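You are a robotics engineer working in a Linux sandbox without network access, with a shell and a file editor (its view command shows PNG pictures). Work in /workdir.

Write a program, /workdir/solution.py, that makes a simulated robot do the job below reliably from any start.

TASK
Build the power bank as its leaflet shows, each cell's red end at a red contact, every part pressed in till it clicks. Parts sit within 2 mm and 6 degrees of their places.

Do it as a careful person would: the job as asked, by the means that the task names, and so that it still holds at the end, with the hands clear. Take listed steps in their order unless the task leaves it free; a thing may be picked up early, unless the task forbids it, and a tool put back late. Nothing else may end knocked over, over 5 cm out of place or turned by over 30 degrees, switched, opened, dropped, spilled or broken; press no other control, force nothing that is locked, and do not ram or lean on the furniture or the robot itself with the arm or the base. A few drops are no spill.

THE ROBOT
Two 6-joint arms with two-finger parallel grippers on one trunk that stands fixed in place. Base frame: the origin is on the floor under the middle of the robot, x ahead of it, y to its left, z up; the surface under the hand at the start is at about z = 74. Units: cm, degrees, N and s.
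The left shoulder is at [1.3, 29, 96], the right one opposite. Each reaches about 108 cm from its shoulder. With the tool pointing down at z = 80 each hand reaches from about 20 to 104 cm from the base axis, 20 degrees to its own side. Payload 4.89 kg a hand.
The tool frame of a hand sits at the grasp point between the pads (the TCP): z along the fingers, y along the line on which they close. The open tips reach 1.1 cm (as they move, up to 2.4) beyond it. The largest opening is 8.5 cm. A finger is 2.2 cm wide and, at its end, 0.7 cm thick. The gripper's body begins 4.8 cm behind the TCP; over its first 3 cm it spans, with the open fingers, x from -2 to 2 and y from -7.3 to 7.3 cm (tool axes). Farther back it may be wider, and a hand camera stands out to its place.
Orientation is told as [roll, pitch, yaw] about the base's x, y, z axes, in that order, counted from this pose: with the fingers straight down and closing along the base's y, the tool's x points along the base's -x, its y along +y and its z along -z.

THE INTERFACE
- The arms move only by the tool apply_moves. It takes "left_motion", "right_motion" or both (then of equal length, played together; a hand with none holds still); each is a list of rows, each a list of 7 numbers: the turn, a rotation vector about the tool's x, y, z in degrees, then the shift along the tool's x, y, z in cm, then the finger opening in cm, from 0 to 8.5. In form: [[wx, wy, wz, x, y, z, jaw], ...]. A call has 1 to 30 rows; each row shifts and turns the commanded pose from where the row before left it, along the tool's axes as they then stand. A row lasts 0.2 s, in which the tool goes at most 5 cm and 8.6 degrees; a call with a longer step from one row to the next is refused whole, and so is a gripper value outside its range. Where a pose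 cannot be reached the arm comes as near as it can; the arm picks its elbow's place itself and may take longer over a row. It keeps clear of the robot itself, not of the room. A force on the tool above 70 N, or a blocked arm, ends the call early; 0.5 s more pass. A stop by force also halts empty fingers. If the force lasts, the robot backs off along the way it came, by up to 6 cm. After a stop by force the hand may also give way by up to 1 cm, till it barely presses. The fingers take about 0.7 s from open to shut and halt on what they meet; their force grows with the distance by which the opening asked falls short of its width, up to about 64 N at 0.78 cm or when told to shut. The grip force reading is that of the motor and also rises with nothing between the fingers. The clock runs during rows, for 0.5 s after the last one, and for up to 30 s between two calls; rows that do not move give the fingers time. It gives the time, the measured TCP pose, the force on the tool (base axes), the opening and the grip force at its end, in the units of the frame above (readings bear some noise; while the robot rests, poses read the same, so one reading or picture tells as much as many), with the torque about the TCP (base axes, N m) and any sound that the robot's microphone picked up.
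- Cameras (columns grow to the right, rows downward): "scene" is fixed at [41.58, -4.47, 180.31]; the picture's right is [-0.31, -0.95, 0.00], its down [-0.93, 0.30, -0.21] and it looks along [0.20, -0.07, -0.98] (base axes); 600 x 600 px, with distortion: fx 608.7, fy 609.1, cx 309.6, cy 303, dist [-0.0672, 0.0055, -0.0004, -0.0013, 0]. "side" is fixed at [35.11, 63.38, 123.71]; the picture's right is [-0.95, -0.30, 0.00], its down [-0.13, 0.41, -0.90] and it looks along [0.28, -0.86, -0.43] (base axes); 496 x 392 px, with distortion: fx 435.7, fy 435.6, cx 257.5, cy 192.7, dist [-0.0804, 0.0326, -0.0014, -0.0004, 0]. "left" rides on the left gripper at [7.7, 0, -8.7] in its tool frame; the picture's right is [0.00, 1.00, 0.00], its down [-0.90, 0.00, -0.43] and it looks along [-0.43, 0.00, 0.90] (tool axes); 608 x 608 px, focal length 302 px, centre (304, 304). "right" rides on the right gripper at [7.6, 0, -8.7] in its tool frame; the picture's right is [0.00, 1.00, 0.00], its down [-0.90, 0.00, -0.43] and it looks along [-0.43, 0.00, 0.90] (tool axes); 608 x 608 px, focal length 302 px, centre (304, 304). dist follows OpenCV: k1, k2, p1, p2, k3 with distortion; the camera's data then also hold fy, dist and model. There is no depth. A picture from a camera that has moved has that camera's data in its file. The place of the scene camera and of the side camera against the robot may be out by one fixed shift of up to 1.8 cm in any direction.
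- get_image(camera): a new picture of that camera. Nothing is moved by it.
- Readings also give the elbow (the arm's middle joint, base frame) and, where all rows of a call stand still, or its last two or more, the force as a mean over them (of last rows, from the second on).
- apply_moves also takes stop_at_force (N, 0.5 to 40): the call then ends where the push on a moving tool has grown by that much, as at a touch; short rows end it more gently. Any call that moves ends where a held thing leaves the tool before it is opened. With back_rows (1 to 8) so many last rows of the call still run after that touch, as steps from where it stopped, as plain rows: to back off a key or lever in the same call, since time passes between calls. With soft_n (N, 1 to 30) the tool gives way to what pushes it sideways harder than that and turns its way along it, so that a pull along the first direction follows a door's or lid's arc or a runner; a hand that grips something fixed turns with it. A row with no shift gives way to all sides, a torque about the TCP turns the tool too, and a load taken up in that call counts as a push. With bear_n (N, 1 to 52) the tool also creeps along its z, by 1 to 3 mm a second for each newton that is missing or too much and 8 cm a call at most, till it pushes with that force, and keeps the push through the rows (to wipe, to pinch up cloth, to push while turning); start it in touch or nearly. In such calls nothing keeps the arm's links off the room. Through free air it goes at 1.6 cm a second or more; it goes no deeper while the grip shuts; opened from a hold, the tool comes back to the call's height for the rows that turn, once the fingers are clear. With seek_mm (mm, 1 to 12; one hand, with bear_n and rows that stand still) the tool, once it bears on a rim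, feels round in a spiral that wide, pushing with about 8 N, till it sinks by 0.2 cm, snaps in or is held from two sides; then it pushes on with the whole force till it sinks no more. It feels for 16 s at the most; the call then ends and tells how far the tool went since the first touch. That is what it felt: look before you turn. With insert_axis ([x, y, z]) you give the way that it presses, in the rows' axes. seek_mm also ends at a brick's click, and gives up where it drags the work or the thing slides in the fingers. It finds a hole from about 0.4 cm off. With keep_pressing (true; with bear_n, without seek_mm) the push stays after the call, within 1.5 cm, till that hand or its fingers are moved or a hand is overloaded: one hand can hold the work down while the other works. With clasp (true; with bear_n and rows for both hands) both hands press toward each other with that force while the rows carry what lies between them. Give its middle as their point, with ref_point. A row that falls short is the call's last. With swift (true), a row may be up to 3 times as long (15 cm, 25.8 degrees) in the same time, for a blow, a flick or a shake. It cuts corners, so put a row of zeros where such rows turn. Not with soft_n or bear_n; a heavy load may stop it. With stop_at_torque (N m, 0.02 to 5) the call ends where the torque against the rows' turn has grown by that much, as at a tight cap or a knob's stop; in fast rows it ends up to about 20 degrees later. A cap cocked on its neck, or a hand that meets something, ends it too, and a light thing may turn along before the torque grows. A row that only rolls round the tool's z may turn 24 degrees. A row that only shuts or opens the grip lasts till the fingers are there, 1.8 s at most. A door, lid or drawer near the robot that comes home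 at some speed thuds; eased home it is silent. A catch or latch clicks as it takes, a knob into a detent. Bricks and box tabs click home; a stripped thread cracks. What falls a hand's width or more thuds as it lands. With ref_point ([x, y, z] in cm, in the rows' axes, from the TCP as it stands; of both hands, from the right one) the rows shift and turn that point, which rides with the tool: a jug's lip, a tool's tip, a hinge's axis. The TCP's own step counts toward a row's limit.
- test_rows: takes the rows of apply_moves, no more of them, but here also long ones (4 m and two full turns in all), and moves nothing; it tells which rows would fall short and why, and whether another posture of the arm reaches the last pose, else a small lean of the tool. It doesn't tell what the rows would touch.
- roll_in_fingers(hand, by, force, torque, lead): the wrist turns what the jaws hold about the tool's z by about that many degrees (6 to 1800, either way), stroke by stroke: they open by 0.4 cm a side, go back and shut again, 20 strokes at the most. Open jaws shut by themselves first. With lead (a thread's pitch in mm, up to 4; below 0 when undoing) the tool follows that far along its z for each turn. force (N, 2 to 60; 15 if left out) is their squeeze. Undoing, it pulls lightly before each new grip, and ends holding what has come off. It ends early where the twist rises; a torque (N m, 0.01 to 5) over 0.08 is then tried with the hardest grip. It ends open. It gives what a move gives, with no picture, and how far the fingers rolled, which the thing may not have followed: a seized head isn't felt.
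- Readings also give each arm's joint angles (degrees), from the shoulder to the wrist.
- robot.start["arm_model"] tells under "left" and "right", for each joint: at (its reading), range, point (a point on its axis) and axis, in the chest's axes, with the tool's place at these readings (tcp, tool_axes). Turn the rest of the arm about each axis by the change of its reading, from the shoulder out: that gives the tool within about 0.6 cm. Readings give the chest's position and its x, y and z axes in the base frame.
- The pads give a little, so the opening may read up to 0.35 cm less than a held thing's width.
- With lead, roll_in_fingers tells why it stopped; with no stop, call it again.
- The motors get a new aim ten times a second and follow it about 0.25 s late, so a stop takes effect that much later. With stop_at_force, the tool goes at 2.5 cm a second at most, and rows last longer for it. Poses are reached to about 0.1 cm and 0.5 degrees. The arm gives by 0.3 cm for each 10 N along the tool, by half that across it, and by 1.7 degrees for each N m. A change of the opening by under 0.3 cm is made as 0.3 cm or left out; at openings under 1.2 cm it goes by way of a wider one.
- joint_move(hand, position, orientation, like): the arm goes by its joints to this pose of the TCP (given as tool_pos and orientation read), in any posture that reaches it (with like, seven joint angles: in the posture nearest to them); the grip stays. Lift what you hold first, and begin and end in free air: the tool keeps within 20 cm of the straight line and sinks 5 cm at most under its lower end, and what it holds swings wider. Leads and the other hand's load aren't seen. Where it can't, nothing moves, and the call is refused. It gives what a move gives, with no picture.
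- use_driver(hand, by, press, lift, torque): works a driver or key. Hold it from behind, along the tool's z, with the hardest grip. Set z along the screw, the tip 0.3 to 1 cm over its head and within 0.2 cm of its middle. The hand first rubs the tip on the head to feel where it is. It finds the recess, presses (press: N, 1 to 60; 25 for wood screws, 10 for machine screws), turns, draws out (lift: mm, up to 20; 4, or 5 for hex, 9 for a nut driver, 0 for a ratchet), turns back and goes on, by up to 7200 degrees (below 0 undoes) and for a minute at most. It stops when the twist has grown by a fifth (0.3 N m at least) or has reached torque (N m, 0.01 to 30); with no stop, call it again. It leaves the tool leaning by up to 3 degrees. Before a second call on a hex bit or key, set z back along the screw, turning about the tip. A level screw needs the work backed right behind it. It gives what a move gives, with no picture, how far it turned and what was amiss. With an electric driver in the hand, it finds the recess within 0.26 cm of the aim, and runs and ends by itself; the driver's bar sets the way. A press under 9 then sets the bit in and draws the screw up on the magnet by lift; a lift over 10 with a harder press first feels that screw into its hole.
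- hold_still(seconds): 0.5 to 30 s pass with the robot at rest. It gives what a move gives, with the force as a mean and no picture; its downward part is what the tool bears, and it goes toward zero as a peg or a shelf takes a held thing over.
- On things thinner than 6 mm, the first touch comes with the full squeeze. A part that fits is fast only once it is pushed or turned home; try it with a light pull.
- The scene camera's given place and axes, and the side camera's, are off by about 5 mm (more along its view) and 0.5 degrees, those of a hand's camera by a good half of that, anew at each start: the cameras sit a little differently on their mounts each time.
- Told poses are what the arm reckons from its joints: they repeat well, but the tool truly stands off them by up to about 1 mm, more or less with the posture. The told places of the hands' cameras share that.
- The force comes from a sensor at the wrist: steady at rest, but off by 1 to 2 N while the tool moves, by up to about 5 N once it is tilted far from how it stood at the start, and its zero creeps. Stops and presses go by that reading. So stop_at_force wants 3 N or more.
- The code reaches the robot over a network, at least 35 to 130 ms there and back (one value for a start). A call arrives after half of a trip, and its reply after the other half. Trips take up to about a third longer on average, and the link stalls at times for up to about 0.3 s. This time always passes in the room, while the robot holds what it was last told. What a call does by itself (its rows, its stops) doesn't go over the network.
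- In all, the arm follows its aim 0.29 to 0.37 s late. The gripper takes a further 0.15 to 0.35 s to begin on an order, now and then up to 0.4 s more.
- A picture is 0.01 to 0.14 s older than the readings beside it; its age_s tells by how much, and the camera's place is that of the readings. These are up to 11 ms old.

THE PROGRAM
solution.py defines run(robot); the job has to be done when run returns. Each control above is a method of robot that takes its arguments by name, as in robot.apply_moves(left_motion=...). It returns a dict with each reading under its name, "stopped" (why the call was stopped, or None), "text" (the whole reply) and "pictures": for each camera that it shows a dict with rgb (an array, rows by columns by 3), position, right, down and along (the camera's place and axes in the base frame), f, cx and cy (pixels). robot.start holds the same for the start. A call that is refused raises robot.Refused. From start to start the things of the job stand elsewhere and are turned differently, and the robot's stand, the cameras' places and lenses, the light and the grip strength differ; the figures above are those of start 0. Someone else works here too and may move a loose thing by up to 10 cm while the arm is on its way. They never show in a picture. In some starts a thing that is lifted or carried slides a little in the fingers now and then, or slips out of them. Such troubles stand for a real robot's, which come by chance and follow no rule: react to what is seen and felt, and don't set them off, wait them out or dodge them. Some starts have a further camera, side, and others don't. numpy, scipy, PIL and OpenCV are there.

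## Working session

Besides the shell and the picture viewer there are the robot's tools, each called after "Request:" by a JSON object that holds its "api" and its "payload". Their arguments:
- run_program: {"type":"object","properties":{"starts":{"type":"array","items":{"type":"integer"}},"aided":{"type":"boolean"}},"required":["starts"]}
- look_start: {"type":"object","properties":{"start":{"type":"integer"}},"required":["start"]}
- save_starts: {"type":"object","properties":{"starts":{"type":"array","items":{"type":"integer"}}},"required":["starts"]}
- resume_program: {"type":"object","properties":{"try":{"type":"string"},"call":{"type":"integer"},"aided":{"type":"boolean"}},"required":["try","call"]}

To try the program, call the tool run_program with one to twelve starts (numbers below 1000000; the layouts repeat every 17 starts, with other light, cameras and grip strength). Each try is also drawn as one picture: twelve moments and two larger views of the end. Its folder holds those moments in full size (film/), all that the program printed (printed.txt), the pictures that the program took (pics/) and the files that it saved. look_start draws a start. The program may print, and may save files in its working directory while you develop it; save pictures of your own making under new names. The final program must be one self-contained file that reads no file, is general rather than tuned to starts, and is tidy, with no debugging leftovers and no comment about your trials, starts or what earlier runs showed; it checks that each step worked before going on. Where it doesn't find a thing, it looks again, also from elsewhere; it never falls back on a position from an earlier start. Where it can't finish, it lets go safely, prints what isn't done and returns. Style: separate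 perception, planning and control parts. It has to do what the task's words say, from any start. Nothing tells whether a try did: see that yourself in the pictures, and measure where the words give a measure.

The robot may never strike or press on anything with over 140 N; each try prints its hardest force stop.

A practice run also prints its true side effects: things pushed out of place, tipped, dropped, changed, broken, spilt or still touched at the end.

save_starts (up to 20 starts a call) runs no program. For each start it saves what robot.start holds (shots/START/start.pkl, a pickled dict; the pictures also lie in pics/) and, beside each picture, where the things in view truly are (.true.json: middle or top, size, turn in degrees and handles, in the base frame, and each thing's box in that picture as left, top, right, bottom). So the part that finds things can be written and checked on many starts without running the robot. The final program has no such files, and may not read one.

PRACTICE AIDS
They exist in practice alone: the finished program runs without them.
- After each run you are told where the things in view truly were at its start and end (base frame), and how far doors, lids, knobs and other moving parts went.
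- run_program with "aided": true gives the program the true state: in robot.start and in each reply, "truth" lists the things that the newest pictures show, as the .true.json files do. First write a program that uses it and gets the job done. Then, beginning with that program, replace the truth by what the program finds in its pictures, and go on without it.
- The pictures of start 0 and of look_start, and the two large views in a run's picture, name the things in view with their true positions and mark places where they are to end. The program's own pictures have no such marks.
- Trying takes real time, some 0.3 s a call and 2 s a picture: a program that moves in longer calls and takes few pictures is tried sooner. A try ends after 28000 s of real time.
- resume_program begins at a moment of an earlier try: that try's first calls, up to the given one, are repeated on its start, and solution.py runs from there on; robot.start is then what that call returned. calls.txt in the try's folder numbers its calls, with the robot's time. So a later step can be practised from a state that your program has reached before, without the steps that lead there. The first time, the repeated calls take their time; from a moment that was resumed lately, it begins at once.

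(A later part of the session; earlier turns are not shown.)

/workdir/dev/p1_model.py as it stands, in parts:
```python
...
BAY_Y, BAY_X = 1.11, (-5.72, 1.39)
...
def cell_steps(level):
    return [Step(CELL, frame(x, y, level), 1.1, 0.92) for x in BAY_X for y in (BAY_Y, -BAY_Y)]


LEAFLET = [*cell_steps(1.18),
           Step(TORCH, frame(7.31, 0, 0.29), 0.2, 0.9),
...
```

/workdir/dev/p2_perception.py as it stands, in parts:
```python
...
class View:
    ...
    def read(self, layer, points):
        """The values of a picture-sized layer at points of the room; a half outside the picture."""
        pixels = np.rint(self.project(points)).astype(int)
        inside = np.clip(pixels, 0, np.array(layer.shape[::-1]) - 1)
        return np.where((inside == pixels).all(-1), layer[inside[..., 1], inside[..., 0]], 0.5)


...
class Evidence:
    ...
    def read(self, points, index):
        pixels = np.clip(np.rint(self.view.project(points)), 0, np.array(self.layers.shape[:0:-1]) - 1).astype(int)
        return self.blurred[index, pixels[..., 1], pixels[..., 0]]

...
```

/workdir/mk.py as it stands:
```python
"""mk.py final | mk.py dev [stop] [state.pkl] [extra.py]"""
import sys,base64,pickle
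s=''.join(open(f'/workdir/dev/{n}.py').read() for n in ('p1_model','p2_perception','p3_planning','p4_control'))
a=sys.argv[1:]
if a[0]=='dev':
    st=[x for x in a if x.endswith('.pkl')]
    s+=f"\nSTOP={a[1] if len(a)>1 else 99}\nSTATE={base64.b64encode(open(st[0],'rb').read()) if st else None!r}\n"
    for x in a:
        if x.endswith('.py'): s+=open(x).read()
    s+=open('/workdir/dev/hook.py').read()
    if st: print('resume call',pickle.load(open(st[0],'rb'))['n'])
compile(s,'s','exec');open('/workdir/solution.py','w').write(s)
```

```bash
cd /workdir; sed -n 420,460p dev/p2_perception.py; cat dev/p3_planning.py
```

```text
        _, labels, stats, _ = cv2.connectedComponentsWithStats(paper)
        far = self.XS[stats[:, cv2.CC_STAT_TOP] + stats[:, cv2.CC_STAT_HEIGHT] - 1] > 96
        sheets = (far & (stats[:, cv2.CC_STAT_AREA] > 100))[labels] & (labels > 0)
        front = np.where(sheets.any(0), self.XS[sheets.argmax(0)], self.XS[-1])
        self.front = maximum_filter1d(minimum_filter1d(front, 31), 25)

    def behind_leaflet(self, points, margin=0.0):
        height = points[..., 2] - self.table
        front = np.interp(points[..., 1], self.YS, self.front)
        return (points[..., 0] + margin > front + self.LEAFLET_LEAN * height) & (height < self.LEAFLET_HEIGHT)

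    def holds(self, points):
        """Whether a loose part can lie at these points."""
        x, y = points[..., 0], points[..., 1]
        return (x > self.XS[0]) & (x < np.interp(y, self.YS, self.front) - 0.5) & (y > self.wall + 1) & (y < 45)


def inventory(views, wanted, room, fixed):
    """Rough poses of the wanted parts, given as {part: how many}, apart from the `fixed` solids.

    The kinds that are easiest to tell come first and are then left out of the search for the others.
    """
    solids, found = list(fixed), {}
    for part in (COVER, WHITE, GREY, CELL, BOARD, TORCH, BUTTON, DISPLAY, FUSE, PANE):
        if wanted.get(part):
            results = [(quality * (0.75 + 0.25 * ramp(apart(view.camera, pose), 25, 8)), pose) for view in views
                       for quality, pose in sight(view, part, room, solids, 6 + 3 * wanted[part])]
            found[part] = [(quality, pose) for quality, pose in distinct(results, np.add(part.half, 0.7)) if quality > 0.15]
            solids += [(pose, part.box(0.3)) for quality, pose in found[part][:wanted[part]] if quality > 0.3]
    return found


# ===================================================================== Planning

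LOOSE_TOP = 2.5     # no loose part stands higher above the table


def distance_to(solids, points):
    """How near the points come to the solids."""
    nearest = np.inf
    for pose, box in solids:
        local = carry(inverse(pose), points)
        nearest = min(nearest, np.linalg.norm(local - np.clip(local, *box), axis=-1).min())
    return nearest


def hand_points(opening):
    """Points on the underside of the fingers, the gripper and its camera."""
    boxes = [*hand_blocks(opening), block((-10, -2.4), (-2.5, 2.5), (6.5, 12))]
    return np.concatenate([lattice(np.linspace(low[0], high[0], 5), np.linspace(low[1], high[1], 3), low[2])
                           for low, high in boxes])


class Scene:
    """What is built so far and where the other parts are believed to be."""

    def __init__(self):
        self.room = Room(TABLE)
        self.loose = {}             # for each kind of part its likely poses, the surest first
        self.bank = None            # the pose of the bottom shell, once it lies on the building site
        self.done = []
        self.strayed = set()        # the kinds of which a part has left the fingers out of place

    def wanted(self):
        parts = [step.part for step in LEAFLET if step not in self.done]
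        return Counter(parts if self.bank is not None else [WHITE, *parts])

    def seat(self, step):
        return self.bank @ step.seat

    def height(self):
        return max([WHITE.top] + [step.seat[2, 3] + step.part.top for step in self.done])

    def host(self):
        """The topmost shell as it looks now, and its pose in the bank."""
        part, seat, cells = WHITE, np.eye(4), []
        for step in self.done:
            if step.part in (GREY, COVER):
                part, seat, cells = step.part, step.seat, []
            elif step.part is CELL:
                cells.append(step.seat[:3, 3] - seat[:3, 3])
        return replace(filled(part, np.array(cells)), rests=(seat[2, 3],)), seat

    def bank_solids(self, grow=0.0):
        if self.bank is None:
            return []
        return [(self.bank, replace(WHITE, top=self.height()).box(grow))]

    def built_solids(self):
        """The walls of the topmost shell and what is seated in it."""
        if self.bank is None:
            return []
        host, place = self.host()
        inside = [(self.seat(step), step.part.box()) for step in self.done if step.part is not CELL and step.part.half[0] < 5]
        return [(self.bank @ place, wall) for wall in host.walls or [host.box()]] + inside

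    def on_bank(self, pose, margin=0.3):
        return self.bank is not None and np.all(np.abs((inverse(self.bank) @ pose)[:2, 3]) < np.add(WHITE.half, margin))

    def sightings(self, view, part):
        """The loose parts of a kind that a view shows, on the table or on the bank, as (quality, pose)."""
        results = sight(view, part, self.room, self.bank_solids(0.3))
        if self.bank is not None and part in self.strayed:
            levels = np.arange(self.height(), self.height() - 2.3, -0.75) - part.bottom
            seats = [self.seat(step) for step in self.done if step.part is part]
            results += [(quality, pose) for quality, pose in sight(view, replace(part, rests=levels), self.room, tries=24, cluster=0.6)
                        if self.on_bank(pose, 1.5) and all(apart(pose, seat) > 0.6 for seat in seats)]
        return [(quality, pose) for quality, pose in results if quality > 0.3]

    def obstacles(self, but):
        return self.loose_solids(but) + self.built_solids()

    def loose_solids(self, but=None):
        wanted = self.wanted()
        return [(pose, part.box()) for part, poses in self.loose.items()
                for pose in poses[:wanted[part]] if pose is not but]

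    def revise(self, part, old, *new):
        """Puts new knowledge of a loose part in place of the old."""
        self.loose[part] = [*new, *(pose for pose in self.loose.get(part, [])
                                    if pose is not old and all(apart(pose, other) > 1.2 for other in new))]

    def site(self):
        """A bare place for the bottom shell, well within the reach of both hands."""
        room, shell = self.room, self.loose[WHITE][0]
        others = self.loose_solids(but=shell)
        footprint = lattice(np.linspace(-9.3, 9.3, 13), (-2.6, 0, 2.6), 0.5)
        surround = lattice(np.linspace(-11, 11, 15), np.linspace(-5, 5, 7), 0.5)

        def merit(site):
            points = carry(site, surround)
            own = np.all(np.abs(carry(inverse(shell), points)[:, :2]) < np.add(WHITE.half, 1.5), axis=1)
            bare = room.bare[np.searchsorted(room.XS, points[:, 0]), np.searchsorted(room.YS, points[:, 1])]
            free = min(distance_to(others, carry(site, footprint)), 4.5)
            return 3 * free + 20 * np.mean(bare | own) - 0.25 * np.hypot(site[0, 3] - 45, site[1, 3] + 10)

        return max((frame(x, y, room.table, -90) for x in range(37, 58) for y in range(-22, 5, 2)), key=merit)


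class Reach:
    """What one arm can reach in the room, from the lengths of its links."""
    SPAN, SIDE_STEP, WRIST, HAND, GIRTH = 80.5, 13.4, 10.0, 24.2, 7.5

    def __init__(self, start, side, room):
        self.shoulder = np.add(start["chest position"], start["arm_model"][side]["point"][0])
        self.inward, self.room = 1 if side == "right" else -1, room
        self.park = frame(74, self.shoulder[1] + 4 * self.inward, room.table + 36)

    def heading(self, hand):
        x, y, _ = carry(hand, (0, 0, self.HAND)) - self.shoulder
        return np.degrees(np.arctan2(y, x) - self.inward * np.arcsin(min(1, self.SIDE_STEP / np.hypot(x, y))))

    def wound(self, hand):
        """The hand's yaw as the wrist comes to it without passing its stop."""
        heading = self.heading(hand)
        return heading + wrapped(yaw_of(hand) - heading)

    def allows(self, hand, points=hand_points(5)):
        """Whether the hand can be at this pose, with the arm and these points of it clear of the room."""
        across = frame(yaw=self.heading(hand))[:3, 1]
        outward = np.cross(across, hand[:3, 2])
        outward /= np.linalg.norm(outward)
        wrist = carry(hand, (0, 0, self.HAND)) - self.WRIST * outward - self.inward * self.SIDE_STEP * across
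        points = carry(hand, points)
        return (np.linalg.norm(wrist - self.shoulder) < self.SPAN and outward @ hand[:3, 0] > np.cos(np.radians(163))
                and min(wrist[1] - self.GIRTH, points[:, 1].min() - 0.3) > self.room.wall
                and not self.room.behind_leaflet(points, 0.5).any())

    def between(self, start, goal, stride=4.5, sweep=8.0):
        """Poses along the straight way, near enough together for one row each."""
        first, last = (np.r_[pose[:3, 3], self.wound(pose), pitch_of(pose), roll_of(pose)] for pose in (start, goal))
        span = last - first
        count = int(max(np.linalg.norm(span[:3]) / stride, np.abs(span[3:]).sum() / sweep)) + 1
        return [frame(*(first + span * k / count)) for k in range(1, count + 1)]

    def route(self, start, goal, level, points):
        """Corners of a way on which these points of the hand and its load stay above a level."""
        ends = [raised(pose, max(0, level - carry(pose, points)[:, 2].min())) for pose in (start, goal)]
        leave, arrive = (frame(0.4 * (58 - pose[0, 3]), 0.4 * (-12 - pose[1, 3]), 2) @ pose for pose in ends)
        for middle in ([], [leave], [arrive], [leave, arrive]):
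            corners = [ends[0], *middle, ends[1]]
            poses = [pose for pair in zip(corners, corners[1:]) for pose in self.between(*pair)]
            if all(self.allows(pose, points) for pose in poses[1:-1]):
                break
        return [*corners, goal]


@dataclass(eq=False)
class Grasp:
    pose: np.ndarray            # the part's pose, under the turn in which it will be seated
    hand: np.ndarray            # the hand's pose relative to the part
    opening: float
    cost: float


def holds_on(part):
    """Poses of the hand relative to a part, as (cost, pose), the plainest first."""
    slack = min(4.0, part.half[0] - 2) if part.half[0] > 3 else 0
    holds = []
    for flip, shift, pitch in product((0, 180), np.unique(np.linspace(-slack, slack, 5)), (0, -12, 12, -24, 24)):
        drop = 1.1 * np.sin(np.radians(abs(pitch)))
        level = max(part.tip_level, min(part.bottom + 0.25, part.tip_level) + drop)
        if level < part.top - 0.15:
            hand = frame(part.grip_shift + shift, 0, level, flip, pitch) @ frame(z=fingertip(part.width))
            holds.append((flip / 300 + abs(shift) / 2 + abs(pitch) / 5, hand))
    return sorted(holds, key=lambda hold: hold[0])


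def plan_grasp(reach, now, part, pose, seat, obstacles):
    """The best grasp on a part with which this arm can also bring it to its seat, or None."""
    best = None
    for cost, hand in holds_on(part):
        if best and cost > best.cost:
            break
        if not reach.allows(seat @ hand):
            continue
        for turn, margin in product(part.turns, (part.margin, 0.7)):
            turned, opening = pose @ frame(yaw=turn), part.width + margin
            points, place = hand_points(opening), turned @ hand
            if all(reach.allows(raised(place, lift), points) for lift in (0, 6)):
                winding = sum(abs(reach.wound(place) - reach.wound(other)) for other in (now, seat @ hand))
                crowding = max(0, 0.5 - distance_to(obstacles, carry(place, points)))
                crossing = max(0, reach.inward * place[1, 3] - 12)
                total = cost + winding / 500 + 12 * crowding + crossing / 4 + part.margin - margin
                if not best or total < best.cost:
                    best = Grasp(turned, hand, opening, total)
    return best


def plan_drag(reach, part, pose):
    """How to hook a part that lies along the wall and draw it out: (opening, first pose, last pose) or None."""
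    opening = float(np.clip(2 * part.half[0] - 2, 0, 8))
    facing = levelled(pose) @ frame(yaw=90 if pose[0, 0] < 0 else -90)
    way = next((way for way in range(2, 18) if reach.allows(frame(*pose[:3, 3] + (0, way, 3)))), None)
    for (flip, pitch), shift in product(((0, -27), (0, -32), (180, 45), (180, 52)), (0, -0.35, 0.35)):
        lean = np.radians(abs(pitch))
        behind = part.half[1] + 0.3 + 1.1 * np.cos(lean) + (part.top - part.bottom) * np.tan(lean)
        tips = facing @ frame(behind, shift * opening, part.bottom + 0.25 + 1.1 * np.sin(lean), flip, pitch)
        hook = tips @ frame(z=fingertip(opening))
        if way and reach.allows(hook, hand_points(opening)):
            return opening, hook, frame(y=way + 2.5) @ hook
    return None


def top_view(reach, part, hand, level):
    """A pose above a grasp from which the camera looks down on the part, the fingertips above this level."""
    above = raised(hand, level + 2.4 - hand[2, 3])
    forward = levelled(hand)[:3, 0]
    options = [(3, 5), (0, 6), (-4, 8)] if part.half[0] > 5 else [(7, 0), (4, 2), (0, 4), (-4, 6)]
    poses = [frame(*(ahead * forward + [0, 0, rise])) @ above for ahead, rise in options]
    return next((pose for pose in poses if reach.allows(pose)), raised(above, 3))


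def side_views(hover):
    """Poses on both sides of the one over a seat, from which the camera sees past a held shell."""
    return [frame(*(side * levelled(hover)[:3, 1])) @ hover for side in (-7.5, 7.5)]


def calibration_views(shell):
    """Hand poses turned and tilted about a shell, which reveal how the camera is mounted."""
    stations = [(-4, 5, 0, 0, 0), (4, -5, 0, 18, 0), (3, 3, 45, 0, 20), (-5, 0, 90, -12, 0), (5, 0, 90, 22, 0),
                (0, -3, 135, 0, -20), (-3, -5, 180, 0, 0), (0, 5, 180, 0, 0)]
    return [shell @ frame(x, y, 1, *attitude) @ frame(4, 0, 9) for x, y, *attitude in stations]


def survey_views(side, table, again):
    """Poses from which one hand's camera takes in its half of the table; others each time."""
    y = (-33 if side == "right" else 9) + (0, 4, -2)[again % 3]
    return [frame(x + (0, -4, 3)[again % 3], y, table + 24) for x in (52, 77)]
```

```bash
cd /workdir; cat dev/p4_control.py
```

```text
# ====================================================================== Control

class Setback(Exception):
    """Something did not go as meant; the step may be tried again."""


class Arm:
    """One arm with its gripper and camera."""
    TOOL_AXES = np.array([-1, 1, -1])

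    def __init__(self, robot, side, room):
        self.robot, self.side, self.room = robot, side, room
        self.reach, self.eye = Reach(robot.start, side, room), Eye()
        self.load = self.grip = None        # the held part and its pose in the hand
        self.clicked = False
        self.note(robot.start)
        self.aim, self.jaw = self.pose, min(8.5, self.opening)

    def note(self, reply):
        roll, pitch, yaw = reply[f"{self.side}_orientation"]
        self.pose = frame(*reply[f"{self.side}_tool_pos"], yaw, pitch, roll)
        self.opening, self.squeeze = reply[f"{self.side}_gripper_width"], reply[f"{self.side}_grip_force"]
        self.push = reply[f"{self.side}_force"][2]
        self.clicked |= "snap" in str(reply.get("heard"))

    def play(self, poses, **options):
        """Leads the hand through these poses, one row each."""
        for first in range(0, len(poses), 30):
            chunk = [self.aim, *poses[first:first + 30]]
            motions = [untwist(inverse(before) @ after) for before, after in zip(chunk, chunk[1:])]
            rows = [np.r_[motion[3:] * self.TOOL_AXES, motion[:3] * self.TOOL_AXES, self.jaw].tolist()
                    for motion in motions]
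            reply = self.robot.apply_moves(**{f"{self.side}_motion": rows}, **options)
            self.note(reply)
            self.aim = self.pose if reply["stopped"] else chunk[-1]
            if reply["stopped"]:
                raise Setback(f"the {self.side} arm stopped: {reply['stopped']}")

    def move(self, *corners, stride=4.5, **options):
        """Moves along straight lines through free air and comes to rest."""
        poses = [self.aim]
        for corner in corners:
            if np.abs(corner - poses[-1]).max() > 1e-3:
                poses += self.reach.between(poses[-1], corner, stride)
        self.play([*poses[1:], corners[-1]], **options)
        lag = untwist(inverse(self.aim) @ self.pose)
        miss = np.linalg.norm(lag[:3])
        self.aim = self.aim @ twist(lag * (1 if miss > 0.15 else 0.2))
        if miss > 1:
            raise Setback(f"the {self.side} arm fell short of its way")

    def travel(self, goal, level):
        """Goes to a pose with the fingers and the load above this level on the way."""
        points = hand_points(self.jaw)
        if self.load:
            points = np.r_[points, carry(self.grip, lattice(*self.load.box().T))]
        self.move(*self.reach.route(self.aim, goal, level, points))

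    def settle(self, goal, tolerance):
        """Moves to a pose; joints that stick short of it are freed by a small sway."""
        self.move(goal)
        for turn in range(8):
            if apart(self.pose, goal) < tolerance:
                return
            sway = frame(0.15 * np.cos(2.4 * turn), 0.15 * np.sin(2.4 * turn), 0.15) @ goal
            self.move(sway, goal)

    def set_jaw(self, opening):
        self.jaw = float(np.clip(opening, 0, 8.5))
        self.play([self.aim] * 3)

    def let_go(self, play=0.4):
        width, self.load, self.grip = self.load.width, None, None
        self.set_jaw(width + play)

    def bear_down(self, goal, limit, stride=0.3):
        """Sinks toward a pose in short steps until it is there, something clicks or it pushes with this force."""
        idle, clicked = self.push, self.clicked
        for _ in range(30):
            height, force = self.pose[2, 3] - goal[2, 3], self.push - idle
            if height < 0.05 or force > limit or self.clicked != clicked:
                break
            drift = (goal - self.pose)[:2, 3] * (0.7 if force > 4 else 0)
            self.play([frame(*drift, -min(stride, height)) @ self.aim])
        return self.pose[2, 3] - goal[2, 3]

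    def look(self):
        picture = self.robot.get_image(camera=self.side)["pictures"][self.side]
        opening = self.load.width + 0.25 if self.load else self.opening
        view = View(picture, self.eye, self.pose, opening, self.room.table)
        view.load = [(self.pose @ self.grip, self.load.box(0.15))] if self.load else []
        return view


class Builder:
    """Works through the leaflet."""
    ATTEMPTS, FULL_PRESS = 8, 50

    def __init__(self, robot):
        self.scene = Scene()
        self.arms = [Arm(robot, side, self.scene.room) for side in ("right", "left")]
        self.surveys = 0

    def build(self):
        self.persist(self.lay_out_shell)
        for arm in self.arms:
            self.persist(self.calibrate, arm)
        for step in LEAFLET:
            self.persist(self.fit, step)

    def persist(self, action, *arguments):
        for attempt in range(self.ATTEMPTS):
            try:
                return action(*arguments)
            except Setback as setback:
                print(f"Setback: {setback}")
                self.recover()
        raise Setback("too many setbacks")

    @property
    def headroom(self):
        """The level above which a hand and its load are clear of everything on the table."""
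        return self.scene.room.table + max(LOOSE_TOP, self.scene.height()) + 0.7

    def use(self, arm):
        if arm is not self.arm:
            self.park(self.arm)
            self.arm = arm

    def park(self, arm):
        arm.travel(arm.reach.park, self.headroom + 5)

    # ------------------------------------------------------------ finding

    def survey(self):
        """Looks over the whole table with both hands and lists the loose parts."""
        scene, views = self.scene, []
        for arm in sorted(self.arms, key=lambda arm: arm is not self.arm):
            for pose in survey_views(arm.side, scene.room.table, self.surveys):
                arm.travel(pose, self.headroom + 5)
                views.append(arm.look())
            self.park(arm)
        if not self.surveys:
            scene.room.chart(views)
        self.surveys += 1
        if scene.bank is not None:
            self.spot_bank(views)
        found = inventory(views, scene.wanted(), scene.room, scene.bank_solids(0.5))
        scene.loose = {part: [pose for _, pose in results] for part, results in found.items()}

    def spot_bank(self, views):
        host, place = self.scene.host()
        results = [result for view in views for result in sight(view, host, self.scene.room, view.load, 3)]
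        quality, pose = max(results, key=lambda result: result[0], default=(0, None))
        if quality > 0.3:
            self.scene.bank = levelled(pose) @ inverse(place)
        return quality > 0.3

    def find_bank(self):
        """Looks for the bank around where it was; from higher up if the hand is empty."""
        arm, bank = self.arm, self.scene.bank
        for x, y in ((3, 0), (3, 8), (3, -8), (12, 6), (-6, -6)):
            if arm.load:
                pose = frame(*carry(bank, (x, y, 0))[:2], arm.pose[2, 3]) @ frame(*-arm.pose[:3, 3]) @ arm.pose
            else:
                pose = bank @ frame(x, y, 20)
            if arm.reach.allows(pose):
                arm.travel(pose, self.headroom)
                if self.spot_bank([arm.look()]):
                    return
        raise Setback("the bank is not to be seen")

    def measure_bank(self, views, solids=(), shift=0.9):
        """Measures the bank in these views; tells whether they all show it where it was."""
        host, place = self.scene.host()
        pose, support = follow(host, self.scene.bank @ place, views, STANDING, lambda view: [*view.load, *solids], shift)
        if min(support) > 0.5:
            self.scene.bank = levelled(pose) @ inverse(place)
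        return min(support) > 0.5

    def calibrate(self, arm):
        """Finds how a hand's camera is mounted, from views of the bottom shell."""
        self.use(arm)
        self.find_bank()
        poses, views = calibration_views(self.scene.bank), []
        for pose in filter(arm.reach.allows, poses):
            arm.travel(pose, self.headroom)
            views.append(arm.look())
        sightings = [(view, lock_on(view, WHITE, self.scene.bank, (), 1.0, 4), ()) for view in views]
        pose, support = measure(WHITE, sightings, self.scene.bank, STANDING, [0.3] * 3 + [0.4] * 3)
        if min(support) < 0.6:
            arm.eye.correction = np.eye(4)
            raise Setback("the views of the bottom shell disagree")
        self.scene.bank = levelled(pose)

    # ------------------------------------------------------------ taking

    def choose(self, part, seat):
        """The arm, the loose part and the grasp that make the least work."""
        scene, options = self.scene, []
        for rough, arm in product(scene.loose[part][:1 if part in scene.strayed else scene.wanted()[part]], self.arms):
            grasp = plan_grasp(arm.reach, arm.pose, part, rough, seat, scene.obstacles(but=rough))
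            if grasp:
                options.append((grasp.cost + (arm is not self.arm) + apart(rough, seat) / 8, arm, rough, grasp))
        return min(options, key=lambda option: option[0])[1:] if options else None

    def inspect(self, part, rough, hand):
        """Looks down on a loose part and notes where it is; returns the view and its pose, or None."""
        scene, arm = self.scene, self.arm
        level = max(rough[2, 3] + part.top, scene.room.table + LOOSE_TOP) + 1.5
        if scene.on_bank(rough, 11):
            level = max(level, self.headroom + 0.5)
        pose = top_view(arm.reach, part, hand, level)
        for rise in (0, 10):
            arm.travel(raised(pose, rise), self.headroom + 1)
            view = arm.look()
            results = [(quality - apart(found, rough) / 20, found) for quality, found in scene.sightings(view, part)]
            if results:
                found = max(results, key=lambda result: result[0])[1]
                scene.revise(part, rough, found)
                turn = wrapped((yaw_of(found) - yaw_of(rough)) * len(part.turns)) / len(part.turns)
                return (view, found) if not rise and apart(found, rough) < 2 and abs(turn) < 25 else None
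        scene.revise(part, rough)
        return None

    def draw_from_wall(self, part):
        """Pulls a part that lies too near the wall for any grasp out into the open."""
        scene, arm = self.scene, self.arms[0]
        self.use(arm)
        rough = scene.loose[part][0]
        plan = plan_drag(arm.reach, part, rough)
        if not plan:
            scene.revise(part, rough)
            return
        arm.jaw = 8
        arm.travel(raised(plan[1], 12), self.headroom + 2)
        pose, (support,) = follow(part, rough, [arm.look()], FLAT, shift=1.5, turn=6)
        plan = plan_drag(arm.reach, part, pose)
        if support < 0.4 or not plan:
            scene.revise(part, rough)
            return
        arm.jaw, hook, drawn = plan
        arm.move(raised(hook, 4))
        arm.move(hook, stop_at_force=10)
        arm.move(drawn, stride=0.7)
        arm.move(frame(y=-1, z=6) @ drawn)
        scene.revise(part, rough, frame(y=apart(hook, drawn) - 1) @ pose)

    def take(self, part, seat):
        """Picks up a part of this kind so that it can be brought to this seat."""
        for _ in range(8):
            if not self.scene.loose.get(part):
                self.survey()
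                continue
            choice = self.choose(part, seat)
            if not choice:
                self.draw_from_wall(part)
                continue
            arm, rough, grasp = choice
            self.use(arm)
            arm.jaw = grasp.opening
            sighting = self.inspect(part, rough, grasp.pose @ grasp.hand)
            if sighting and self.grasp(part, *sighting, seat):
                return
        raise Setback(f"no {part.name} is to be had")

    def grasp(self, part, first_view, rough, seat):
        """Measures a part from just above it and takes it; tells whether it was still there."""
        scene, arm = self.scene, self.arm
        grasp = plan_grasp(arm.reach, arm.pose, part, rough, seat, scene.obstacles(but=rough))
        if not grasp:
            return False
        clear = part.top - part.tip_level + 1.6
        arm.jaw = grasp.opening
        arm.travel(raised(grasp.pose @ grasp.hand, clear), arm.pose[2, 3] - 3)
        pose, support = follow(part, grasp.pose, [first_view, arm.look()], LYING, turn=3)
        if min(support) < 0.35:
            return False
        pose = at_rest(part, pose, scene.room.table)
        hand = pose @ grasp.hand
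        arm.move(raised(hand, clear - 1), hand, stop_at_force=8)
        arm.set_jaw(part.width - part.squeeze)
        if arm.squeeze < 4 or abs(arm.opening - part.width + 0.1) > 0.4:
            raise Setback(f"the fingers did not close on the {part.name}")
        x, _, z = carry(inverse(arm.pose), pose[:3, 3])
        arm.load, arm.grip, arm.clicked = part, inverse(grasp.hand), False
        arm.grip[:3, 3] = x, 0, z
        scene.revise(part, rough)
        arm.move(raised(hand, 1.5), stride=0.8)
        return True

    def measure_load(self, view):
        """Measures where the held part sits between the fingers."""
        arm = self.arm
        if arm.load is not PANE:
            pose, (support,) = follow(arm.load, view.hand @ arm.grip, [view], HELD, shift=0.6, turn=0)
            if support < 0.4:
                raise Setback(f"the {arm.load.name} is not where it was in the fingers")
            arm.grip = inverse(view.hand) @ pose
            view.load = [(pose, arm.load.box(0.15))]

    # ------------------------------------------------------------ setting and pressing

    def lay_out_shell(self):
        """Moves the bottom shell to the building site."""
        while not self.scene.loose.get(WHITE):
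            if self.surveys >= 4:
                raise Setback("the bottom shell is not to be seen")
            self.survey()
        site = self.scene.site()
        self.take(WHITE, site)
        self.scene.bank = self.put_down(site)

    def put_down(self, place):
        arm = self.arm
        goal = place @ inverse(arm.grip)
        arm.travel(raised(goal, 0.8), self.headroom)
        arm.bear_down(raised(goal, -0.3), 3, 0.2)
        pose = levelled(arm.pose @ arm.grip)
        arm.let_go(1.0)
        arm.move(raised(arm.aim, 3))
        return raised(pose, place[2, 3] - pose[2, 3])

    def fit(self, step):
        """Takes a part, sets it into its seat, presses it home and checks it."""
        if not self.arm.load:
            self.take(step.part, self.scene.seat(step))
        self.set_in(step, self.line_up(step))
        self.scene.strayed.add(step.part)
        if not self.arm.clicked:
            self.press_home(step)
        self.check_seated(step)
        self.scene.strayed.discard(step.part)

    def line_up(self, step):
        """Measures the seat and the held part; returns the hand's pose with the part in its seat."""
        scene, arm, part = self.scene, self.arm, step.part
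        hover = scene.height() + 0.45 - step.seat[2, 3] - part.bottom
        for _ in range(5):
            over = raised(scene.seat(step) @ inverse(arm.grip), hover)
            views = []
            for pose in sorted(side_views(over), key=lambda pose: apart(pose, arm.pose)) if part.half[0] > 5 else [over]:
                arm.travel(pose, self.headroom - 0.25)
                views.append(arm.look())
                self.measure_load(views[-1])
            if self.measure_bank(views):
                goal = scene.seat(step) @ inverse(arm.grip)
                if apart(goal, over) < 0.5:
                    arm.move(raised(goal, hover))
                    return goal
            elif not self.spot_bank(views):
                self.find_bank()
        raise Setback(f"the seat of the {part.name} is not to be seen")

    def set_in(self, step, goal):
        """Lowers the held part into its seat and lets go of it."""
        arm = self.arm
        if step.part is FUSE:
            arm.move(raised(goal, 1.0))
            view = arm.look()
            self.measure_load(view)
            self.measure_bank([view], shift=0.15)
            goal = self.scene.seat(step) @ inverse(arm.grip)
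            arm.settle(raised(goal, 0.85), 0.02)
            arm.bear_down(raised(goal, -0.1), 38, 0.25)
        else:
            release = raised(goal, step.release)
            arm.settle(raised(release, 0.45), 0.05)
            if arm.bear_down(release, 5, 0.25) > 0.3:
                arm.move(raised(release, 1.5))
                raise Setback(f"the {step.part.name} does not enter its seat")
        arm.let_go()
        arm.move(raised(goal, step.release + 2.5), stride=1.0)

    def press_home(self, step):
        """Checks how the part lies in its seat and presses it with the shut fingers till it clicks."""
        scene, arm, part = self.scene, self.arm, step.part
        for spot_x in step.spots * (1 if len(step.spots) > 1 else 2):
            view = arm.look()
            pose, (support,) = follow(part, raised(scene.seat(step), 0.5 * step.release), [view], LYING / 3)
            if part.half[0] < 5:
                self.measure_bank([view], [(pose, part.box(0.1))], 0.5)
            if part is not PANE and (support < 0.35 or apart(pose, scene.seat(step)) > 0.45):
                break
            tips = scene.seat(step) @ frame(spot_x, 0, step.face + fingertip(0))
            tips = min((tips, tips @ frame(yaw=180)), key=lambda hand: abs(wrapped(yaw_of(hand) - yaw_of(arm.pose))))
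            arm.jaw = 0
            arm.move(raised(tips, 2.5), raised(tips, 2.5))
            arm.set_jaw(0)
            arm.move(raised(tips, 0.6 * step.release + 0.15))
            height = arm.bear_down(raised(tips, -0.5), self.FULL_PRESS) - 0.5
            arm.move(raised(tips, 2.5), stride=1.5)
            if arm.clicked and height < 0.2:
                return
            arm.set_jaw(part.width + 0.5)
        scene.revise(part, None, pose)
        raise Setback(f"the {part.name} has not clicked in")

    def check_seated(self, step):
        """Looks down on a part that has clicked and on the bank, which the press may have shifted."""
        scene, arm, part = self.scene, self.arm, step.part
        seat = scene.seat(step)
        hand = min((seat, seat @ frame(yaw=180)), key=lambda hand: abs(wrapped(yaw_of(hand) - yaw_of(arm.pose))))
        scene.done.append(step)
        arm.jaw = 3
        arm.travel(top_view(arm.reach, part, hand, self.headroom + 0.5), self.headroom)
        view = arm.look()
        if self.measure_bank([view]) and part is not PANE:
            pose, _ = follow(part, scene.seat(step), [view], FLAT, shift=0.4)
            if apart(pose, scene.seat(step)) > 0.2:
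                print(f"The {part.name} has clicked but seems {10 * apart(pose, scene.seat(step)):.0f} mm off its place.")

    # ------------------------------------------------------------ getting clear

    def recover(self):
        """Lifts the working hand clear, keeping only what it still holds."""
        arm = self.arm
        try:
            arm.play([arm.aim] * 2)
            if arm.load and (arm.squeeze < 4 or arm.opening > arm.load.width + 0.4):
                self.scene.revise(arm.load, None, self.fallen(arm))
                self.scene.strayed.add(arm.load)
                arm.let_go(1.0)
            elif not arm.load and arm.squeeze > 4 and arm.jaw > 0:
                arm.set_jaw(arm.opening + 0.8)
            arm.move(raised(arm.pose, max(0, self.headroom + 4 - arm.pose[2, 3])), stride=1.5)
        except Setback as setback:
            print(f"Setback: {setback}")

    def fallen(self, arm):
        """Where the part that has left the fingers would lie."""
        pose = levelled(arm.pose @ arm.grip)
        return raised(pose, self.scene.room.table - arm.load.bottom - pose[2, 3])

    def finish(self):
        """Puts down what is still held and takes the hands away."""
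        arm = self.arm
        arm.jaw = 8.5 if not arm.load else arm.jaw
        self.park(arm)


def run(robot):
    builder = Builder(robot)
    try:
        builder.build()
    except (Setback, robot.Refused) as reason:
        print(f"Giving up: {reason}")
    try:
        builder.finish()
    except (Setback, robot.Refused) as reason:
        print(f"The hands may not be clear: {reason}")
    missing = [step.part.name for step in LEAFLET if step not in builder.scene.done]
    print("Not fitted: " + ", ".join(missing) if missing else "The power bank is built; every part clicked in.")
```

```bash
cd /workdir; cat dev/hook.py; cat dev/x1.py; cat tmp/t.py; cat tmp/lv.py tmp/st.py; ls runs
```

```text
# ---- dev hooks
import pickle as _pk, base64 as _b64
_L=open('log.txt','w',buffering=1);_S={'n':0,'t':0,'truth':None,'quiet':0,'q':[]}
_NM={'white bottom shell':'white bottom','grey middle shell':'grey middle','cell':'lithium','torch module':'torch','control board':'control','fuse':'fuse','display':'charge','top cover':'top cover','window pane':'pane','power button':'button'}
def _f(T): return f'({T[0,3]:.2f},{T[1,3]:.2f},{T[2,3]:.2f}) y{yaw_of(T):.1f} p{pitch_of(T):.1f} r{roll_of(T):.1f}'
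def _log(*a): print(f"[{_S['n']}]",*a,file=_L)
def _true(part,pose,truth):
    c=[t for t in truth or [] if _NM[part.name.split(',')[0]] in t['name']]
    if not c: return ''
    mid=carry(pose,(0,0,(part.top+part.bottom)/2 if 'shell' not in part.name else (0.75 if 'white' in part.name else 1.19)))
    t=min(c,key=lambda t:np.linalg.norm(t['centre']-mid));k=len(part.turns)
    return f"err {np.round(mid-t['centre'],2)} {wrapped((yaw_of(pose)-t['yaw'])*k)/k:.1f} tilt {t['tilt']}"
class _R:
    def __init__(s,r): s.r=r;s.start=r.start;s.Refused=r.Refused
    def __getattr__(s,k):
        def f(**a):
            d=getattr(s.r,k)(**a);_S['n']+=1;_S['t']=d.get('time',_S['t'])
            if k=='get_image': _S['truth']=d.get('truth')
            else:
                h='left' if 'left_motion' in a else 'right';rows=a.get(h+'_motion',[]);w=d[h+'_gripper_width']
                _log(h[0],len(rows),d[h+'_tool_pos'],d[h+'_orientation'],f"tip {d[h+'_tool_pos'][2]-fingertip(w)-74:.2f} F",d[h+'_force'],'w',w,d[h+'_grip_force'],d.get('heard',''),d['stopped'] or '',*[x for x in d['text'].split('\n') if 'short' in x or 'reach' in x][:1])
            return d
        return f
_look=Arm.look
def _look2(s):
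    v=_look(s);v.truth=_S['truth'];v.n=_S['n']
    _pk.dump(dict(hand=v.hand,side=s.side,white=s.eye.white,corr=s.eye.correction,opening=s.load.width+0.25 if s.load else s.opening,truth=v.truth,load=s.load and s.load.name,grip=s.grip),open(f'v{v.n}.pkl','wb'));return v
Arm.look=_look2
_measure=measure
def measure(part,sightings,prior,spread,mount_spread=None):
    pose,sup=_measure(part,sightings,prior,spread,mount_spread);v=sightings[-1][0]
    if not _S['quiet']:
        _log('   fit',part.name,[x[0].n for x in sightings],_f(pose),np.round(sup,2),_true(part,pose,v.truth),'inhand '+_f(inverse(v.hand)@pose) if spread is HELD else '')
        if mount_spread is not None: _log('   cal',np.round(untwist(v.eye.correction),3))
    return pose,sup
_sight=sight
def sight(view,part,*a,**k):
    _S['quiet']+=1;r=_sight(view,part,*a,**k);_S['quiet']-=1
    _log('   sight',part.name,view.n,' | '.join(f'{q:.2f} {_f(p)[:-12]}' for q,p in r[:4])) if not _S['q'] else 0;return r
_survey=Builder.survey
def _survey2(b):
    _S['q']=1;_survey(b);_S['q']=0;W=b.scene.wanted();_log('survey wall',b.scene.room.wall,*[p.name[:7]+' '+' '.join(f'({x[0,3]:.0f},{x[1,3]:.0f})' for x in v[:W[p]]) for p,v in b.scene.loose.items()]);_pk.dump(b.scene.room.__dict__,open('room.pkl','wb'))
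Builder.survey=_survey2
def _state(b):
    return dict(n=_S['n'],room=dict(b.scene.room.__dict__,bare=np.packbits(b.scene.room.bare)),loose={p.name:v for p,v in b.scene.loose.items()},bank=b.scene.bank,done=len(b.scene.done),arm=b.arm.side,
                arms=[(a.eye.white,a.eye.correction,a.aim,a.jaw,a.reach.shoulder) for a in b.arms])
_persist=Builder.persist
def _persist2(b,action,*a):
    k=LEAFLET.index(a[0]) if a and a[0] in LEAFLET else action.__name__
    if isinstance(k,int):
        _pk.dump(_state(b),open(f'state{k}.pkl','wb'))
        if k>=STOP: raise Setback('dev stop')
    _log('=====',k,a[0].part.name if isinstance(k,int) else '',f"t={_S['t']}")
    return _persist(b,action,*a)
Builder.persist=_persist2
def print(*a,**k):
    import builtins
    if 'file' in k: return builtins.print(*a,**k)
    _log('PRINT',*a)
    if not str(a[0]).startswith('Setback'): builtins.print(f"[{_S['n']}]",*[str(x)[:100] for x in a])
if STATE:
    _st=_pk.loads(_b64.b64decode(STATE));_init=Builder.__init__
    def _init2(b,robot):
        robot.start.setdefault('arm_model',{s:{'point':[x[4]-robot.start['chest position']]} for s,x in zip(('right','left'),_st['arms'])})
        _init(b,robot);_S['n']=_st['n'];r=b.scene.room;sh=r.bare.shape;r.__dict__.update(_st['room']);r.bare=np.unpackbits(r.bare)[:sh[0]*sh[1]].reshape(sh)>0
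        P={s.part.name:s.part for s in LEAFLET};b.scene.loose={P[n]:v for n,v in _st['loose'].items() if n in P};b.scene.bank=_st['bank'];b.scene.done=LEAFLET[:_st['done']];b.surveys=1
        for a,x in zip(b.arms,_st['arms']):
            a.eye.white,a.eye.correction,a.aim,a.jaw=x[:4]
            if a.side==_st['arm']: b.arm=a
    def _build(b):
        if 'EXP' in globals(): return EXP(b)
        for step in LEAFLET[len(b.scene.done):]: b.persist(b.fit,step)
    Builder.__init__=_init2;Builder.build=_build
_run=run
def run(robot): _run(_R(robot))
def meeting(place, right, left):
    up, across = right[:3, 2] + left[:3, 2], left[:3, 2] - right[:3, 2]
    up, across = up / np.linalg.norm(up), across / np.linalg.norm(across)
    pose = frame(*place); pose[:3, :3] = np.cross(across, up), across, up
    return pose
def snap(b,name,cam):
    p=b.arms[0].robot.r.get_image(camera=cam)['pictures'][cam];cv2.imwrite(f'{name}.png',p['rgb'][...,::-1])
def EXP(b):
    R,L=b.arms;sc=b.scene
    for k,(part,free) in enumerate(((FUSE,0.12),(BUTTON,0.22),(TORCH,0.12),(DISPLAY,0.12),(BOARD,0.12))):
        step=next(s for s in LEAFLET if s.part is part)
        try:
            b.use(R);b.arms=[R];b.take(part,sc.seat(step));b.arms=[R,L]
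            top=inverse(R.grip);flip=0 if top[0,0]>0 else 180
            w=0.45 if part is BUTTON else part.width
            side=frame(yaw=flip)@frame(-0.15 if part is FUSE else -0.3 if part is BUTTON else 0,0,part.tip_level-free-1.1,180,-90)@frame(z=fingertip(w))
            P=meeting((57,0,83),top,side)
            _log('meet',_f(P@top),_f(P@side))
            R.travel(P@top,b.headroom)
            L.jaw=w+1.0
            L.travel(P@side@frame(z=6),b.headroom+3);L.look();snap(b,f'{k}side','side');
            L.move(P@side@frame(z=2.5));L.look();R.look()
            if part is BOARD:
                L.move(P@side@frame(z=6));b.park(L);R.move(frame(0,-6,0)@P@top@frame(pitch=-35));R.let_go(2);R.move(R.aim@frame(z=4));
            else:
                L.move(P@side,stride=0.5,stop_at_force=6);L.look();snap(b,f'{k}side2','side')
                L.set_jaw(w-0.4);L.look()
                R.let_go(1.0);R.move(R.aim@frame(z=4),stride=1);L.look();b.park(R);b.arm=L
                low=np.min(carry(inverse(side),lattice(*part.box().T))[:,2])
                G=frame(52+5*k,-3,74-low+0.35,-60);L.travel(G,b.headroom);L.set_jaw(w+1);L.move(raised(G,3))
        except Setback as e:
            print('X',e);b.recover()
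            for a in b.arms: a.load=None;a.jaw=4;b.park(a)
    b.use(R);R.jaw=4
    for x in (54,64):
        for yaw in (0,90,-90):
            R.travel(frame(x,-3,81,yaw)@frame(5,0,0),b.headroom);R.look()
from lv import *
import glob,time
run='019_start8';N=sorted(int(os.path.basename(f)[1:-4]) for f in glob.glob(f'/workdir/runs/{run}/v*.pkl'))[-6:]
fs=[235,237,239,241,243,246]
import lv;lv._M[run]={n:f'/workdir/runs/{run}/pics/{k}_right.png' for n,k in zip(N,fs)}
V=[LV(run,n) for n in N];ims=[]
for part,c,ix in ((FUSE,(52.4,-3.7,74.2),(0,1,2)),(BUTTON,(59,-.5,74.6),(0,2,4)),(TORCH,(62.6,-4,75.4),(3,4,5)),(DISPLAY,(67.6,-3.9,75.1),(3,4,5)),(BOARD,(57.1,-4.4,74.6),(0,1,2))):
    t=time.time();clues=[Evidence(V[i],part,[]) for i in ix];g=np.arange(-1.5,1.6,0.15)
    q,T=find_any_way(part,clues,lattice(g,g,np.arange(-0.2,2,0.15))+c,74)
    mid=carry(T,(0,0,(part.top+part.bottom)/2))
    print(part.name,len(part.skin.points),f'{q:.2f}',np.round(mid-c,2),f'tilt {tilt_of(T):.0f}',np.round(T[:3,2],2),np.round(T[:3,0],2),f'{time.time()-t:.1f}s')
    for i in ix:
        v=V[i];p=v.project(carry(T,part.skin.points));m=p.mean(0).astype(int);h=45
        im=cv2.resize(cv2.getRectSubPix(np.uint8(v.rgb-8)[...,::-1].copy(),(2*h+1,2*h+1),tuple(map(float,m))),None,fx=3,fy=3,interpolation=cv2.INTER_CUBIC)
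        vis=(part.skin.normals@T[:3,:3].T)@(v.camera[:3,3]-T[:3,3])>0
        for x,cn in zip(p[vis],part.skin.colours[vis]): cv2.circle(im,tuple(np.int32((x-m+h+0.5)*3)),1,(255,255,0) if cn==part.skin.colours[0] else (255,0,255),-1)
        ims.append(im)
cv2.imwrite('a.png',np.vstack([np.hstack(ims[k::3]) for k in range(3)]))
from pt import *
import json,os,re
_M={}
def pic(run,n):
    d=f'/workdir/runs/{run}'
    if run not in _M:
        P=sorted((int(os.path.basename(f).split('_')[0]),f) for f in glob.glob(d+'/pics/*.png'));P=[f for k,f in P if k]
        N=sorted(int(os.path.basename(f)[1:-4]) for f in glob.glob(d+'/v*.pkl'));_M[run]=dict(zip(N[::-1],P[::-1]))
    return _M[run][n]
def LV(run,n):
    f=pic(run,n);m=pickle.load(open(f'/workdir/runs/{run}/v{n}.pkl','rb'));p=json.load(open(f[:-3]+'json'));p['rgb']=cv2.imread(f)[...,::-1]
    e=Eye();e.white=m['white'];e.correction=m['corr'];v=View(p,e,m['hand'],m['opening'],74);v.truth=m['truth'];v.load=[];v.m=m;v.n=n;return v
import pickle,numpy as np
exec(''.join(open(f'/workdir/dev/{n}.py').read() for n in ('p1_model','p2_perception','p3_planning','p4_control')))
def ST(run,k):
    st=pickle.load(open(f'/workdir/runs/{run}/state{k}.pkl','rb'))
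    sc=Scene();r=sc.room;sh=r.bare.shape;r.__dict__.update(st['room']);r.bare=np.unpackbits(r.bare)[:sh[0]*sh[1]].reshape(sh)>0
    P={s.part.name:s.part for s in LEAFLET};sc.loose={P[n]:v for n,v in st['loose'].items() if n in P};sc.bank=st['bank'];sc.done=LEAFLET[:st['done']]
    start={'chest position':[0,0,0],'arm_model':{s:{'point':[x[4]]} for s,x in zip(('right','left'),st['arms'])}}
    return sc,{s:Reach(start,s,r) for s in ('right','left')},st
def f(T): return f'({T[0,3]:.2f},{T[1,3]:.2f},{T[2,3]:.2f}) y{yaw_of(T):.1f} p{pitch_of(T):.1f} r{roll_of(T):.1f}'
002_start0
003_start16
004_start16
005_start16
006_start16
007_start12
007_start16
007_start4
007_start9
008_start16
009_start16
010_start16
011_start16
012_start16
013_start16
014_start16
015_start16
016_start0
016_start1
016_start16
016_start2
016_start3
016_start6
017_start2
017_start3
017_start4
017_start5
017_start7
017_start8
018_start8
019_start8
```

```bash
cd /workdir; python3 - <<'E'
import re
p='dev/p1_model.py';s=open(p).read()
s=s.replace("for x in BAY_X for y in (BAY_Y, -BAY_Y)]\n\n\nLEAFLET","for x in BAY_X[::-1] for y in (-BAY_Y, BAY_Y)]\n\n\nLEAFLET")
open(p,'w').write(s)
E
grep -n "def cell_steps" -A2 dev/p1_model.py; python3 mk.py dev; cat tmp/sumlog.py; cat tmp/ctx.sh
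```

```text
341:def cell_steps(level):
342-    return [Step(CELL, frame(x, y, level), 1.1, 0.92) for x in BAY_X[::-1] for y in (-BAY_Y, BAY_Y)]
343-
"""sumlog.py runprefix: snap forces, odd fits, slips"""
import sys,re,glob,numpy as np
for d in sorted(glob.glob(f'/workdir/runs/{sys.argv[1]}*')):
    T={int(l.split()[0]):float(l.split()[1]) for l in open(d+'/calls.txt')}
    L=open(d+'/log.txt').read().split('\n');step='';sn=[];odd=[];fm=0;g=0
    for l in L:
        if not l: continue
        n=int(l[1:l.index(']')])
        if '=====' in l: step=l.split()[2];fm=0;nm=l.split()[-2][:3]
        m=re.search(r'tip (\S+) F \[(.*?)\] w (\S+) (\S+)',l)
        if m:
            F=eval(m[2]);fm=max(fm,F[2])
            if 'snap' in l: sn.append(f'{nm}{fm:.0f}')
            if float(m[4])<2: g=n
            if 'left the tool' in l: odd.append(f'[{n}]SLIP {nm} tip{m[1]}')
        m=re.search(r'fit (.*?) \[.*?\] (\(.*?\)).*?\[(.*?)\] err \[(.*?)\] (\S+) tilt (\d+)(.*)',l)
        if m:
            e=np.array(m[4].split(),float);s=np.array(m[3].split(),float);y=float(m[5]);t=int(m[6])
            if np.abs(e).max()>0.27 or s.min()<0.5 or (abs(y)>2.5 and 'button' not in m[1]) or (t>3 and m[1]!='cell'): odd.append(f'[{n}]{m[1].split()[-1]}{"H" if "inhand" in l else ""} e{e} y{y} t{t} s{s.min()}')
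    print(d[-11:],' '.join(sn));print('   ',' '.join(odd)[:int(sys.argv[2]) if len(sys.argv)>2 else 700])
#!/bin/bash
# ctx.sh run from to
awk -v a=$2 -v b=$3 '{n=substr($1,2)+0; if(n>=a&&n<=b) print}' /workdir/runs/$1/log.txt | sed -e 's/, /,/g' -e 's/  */ /g' | cut -c1-${4:-170}
```

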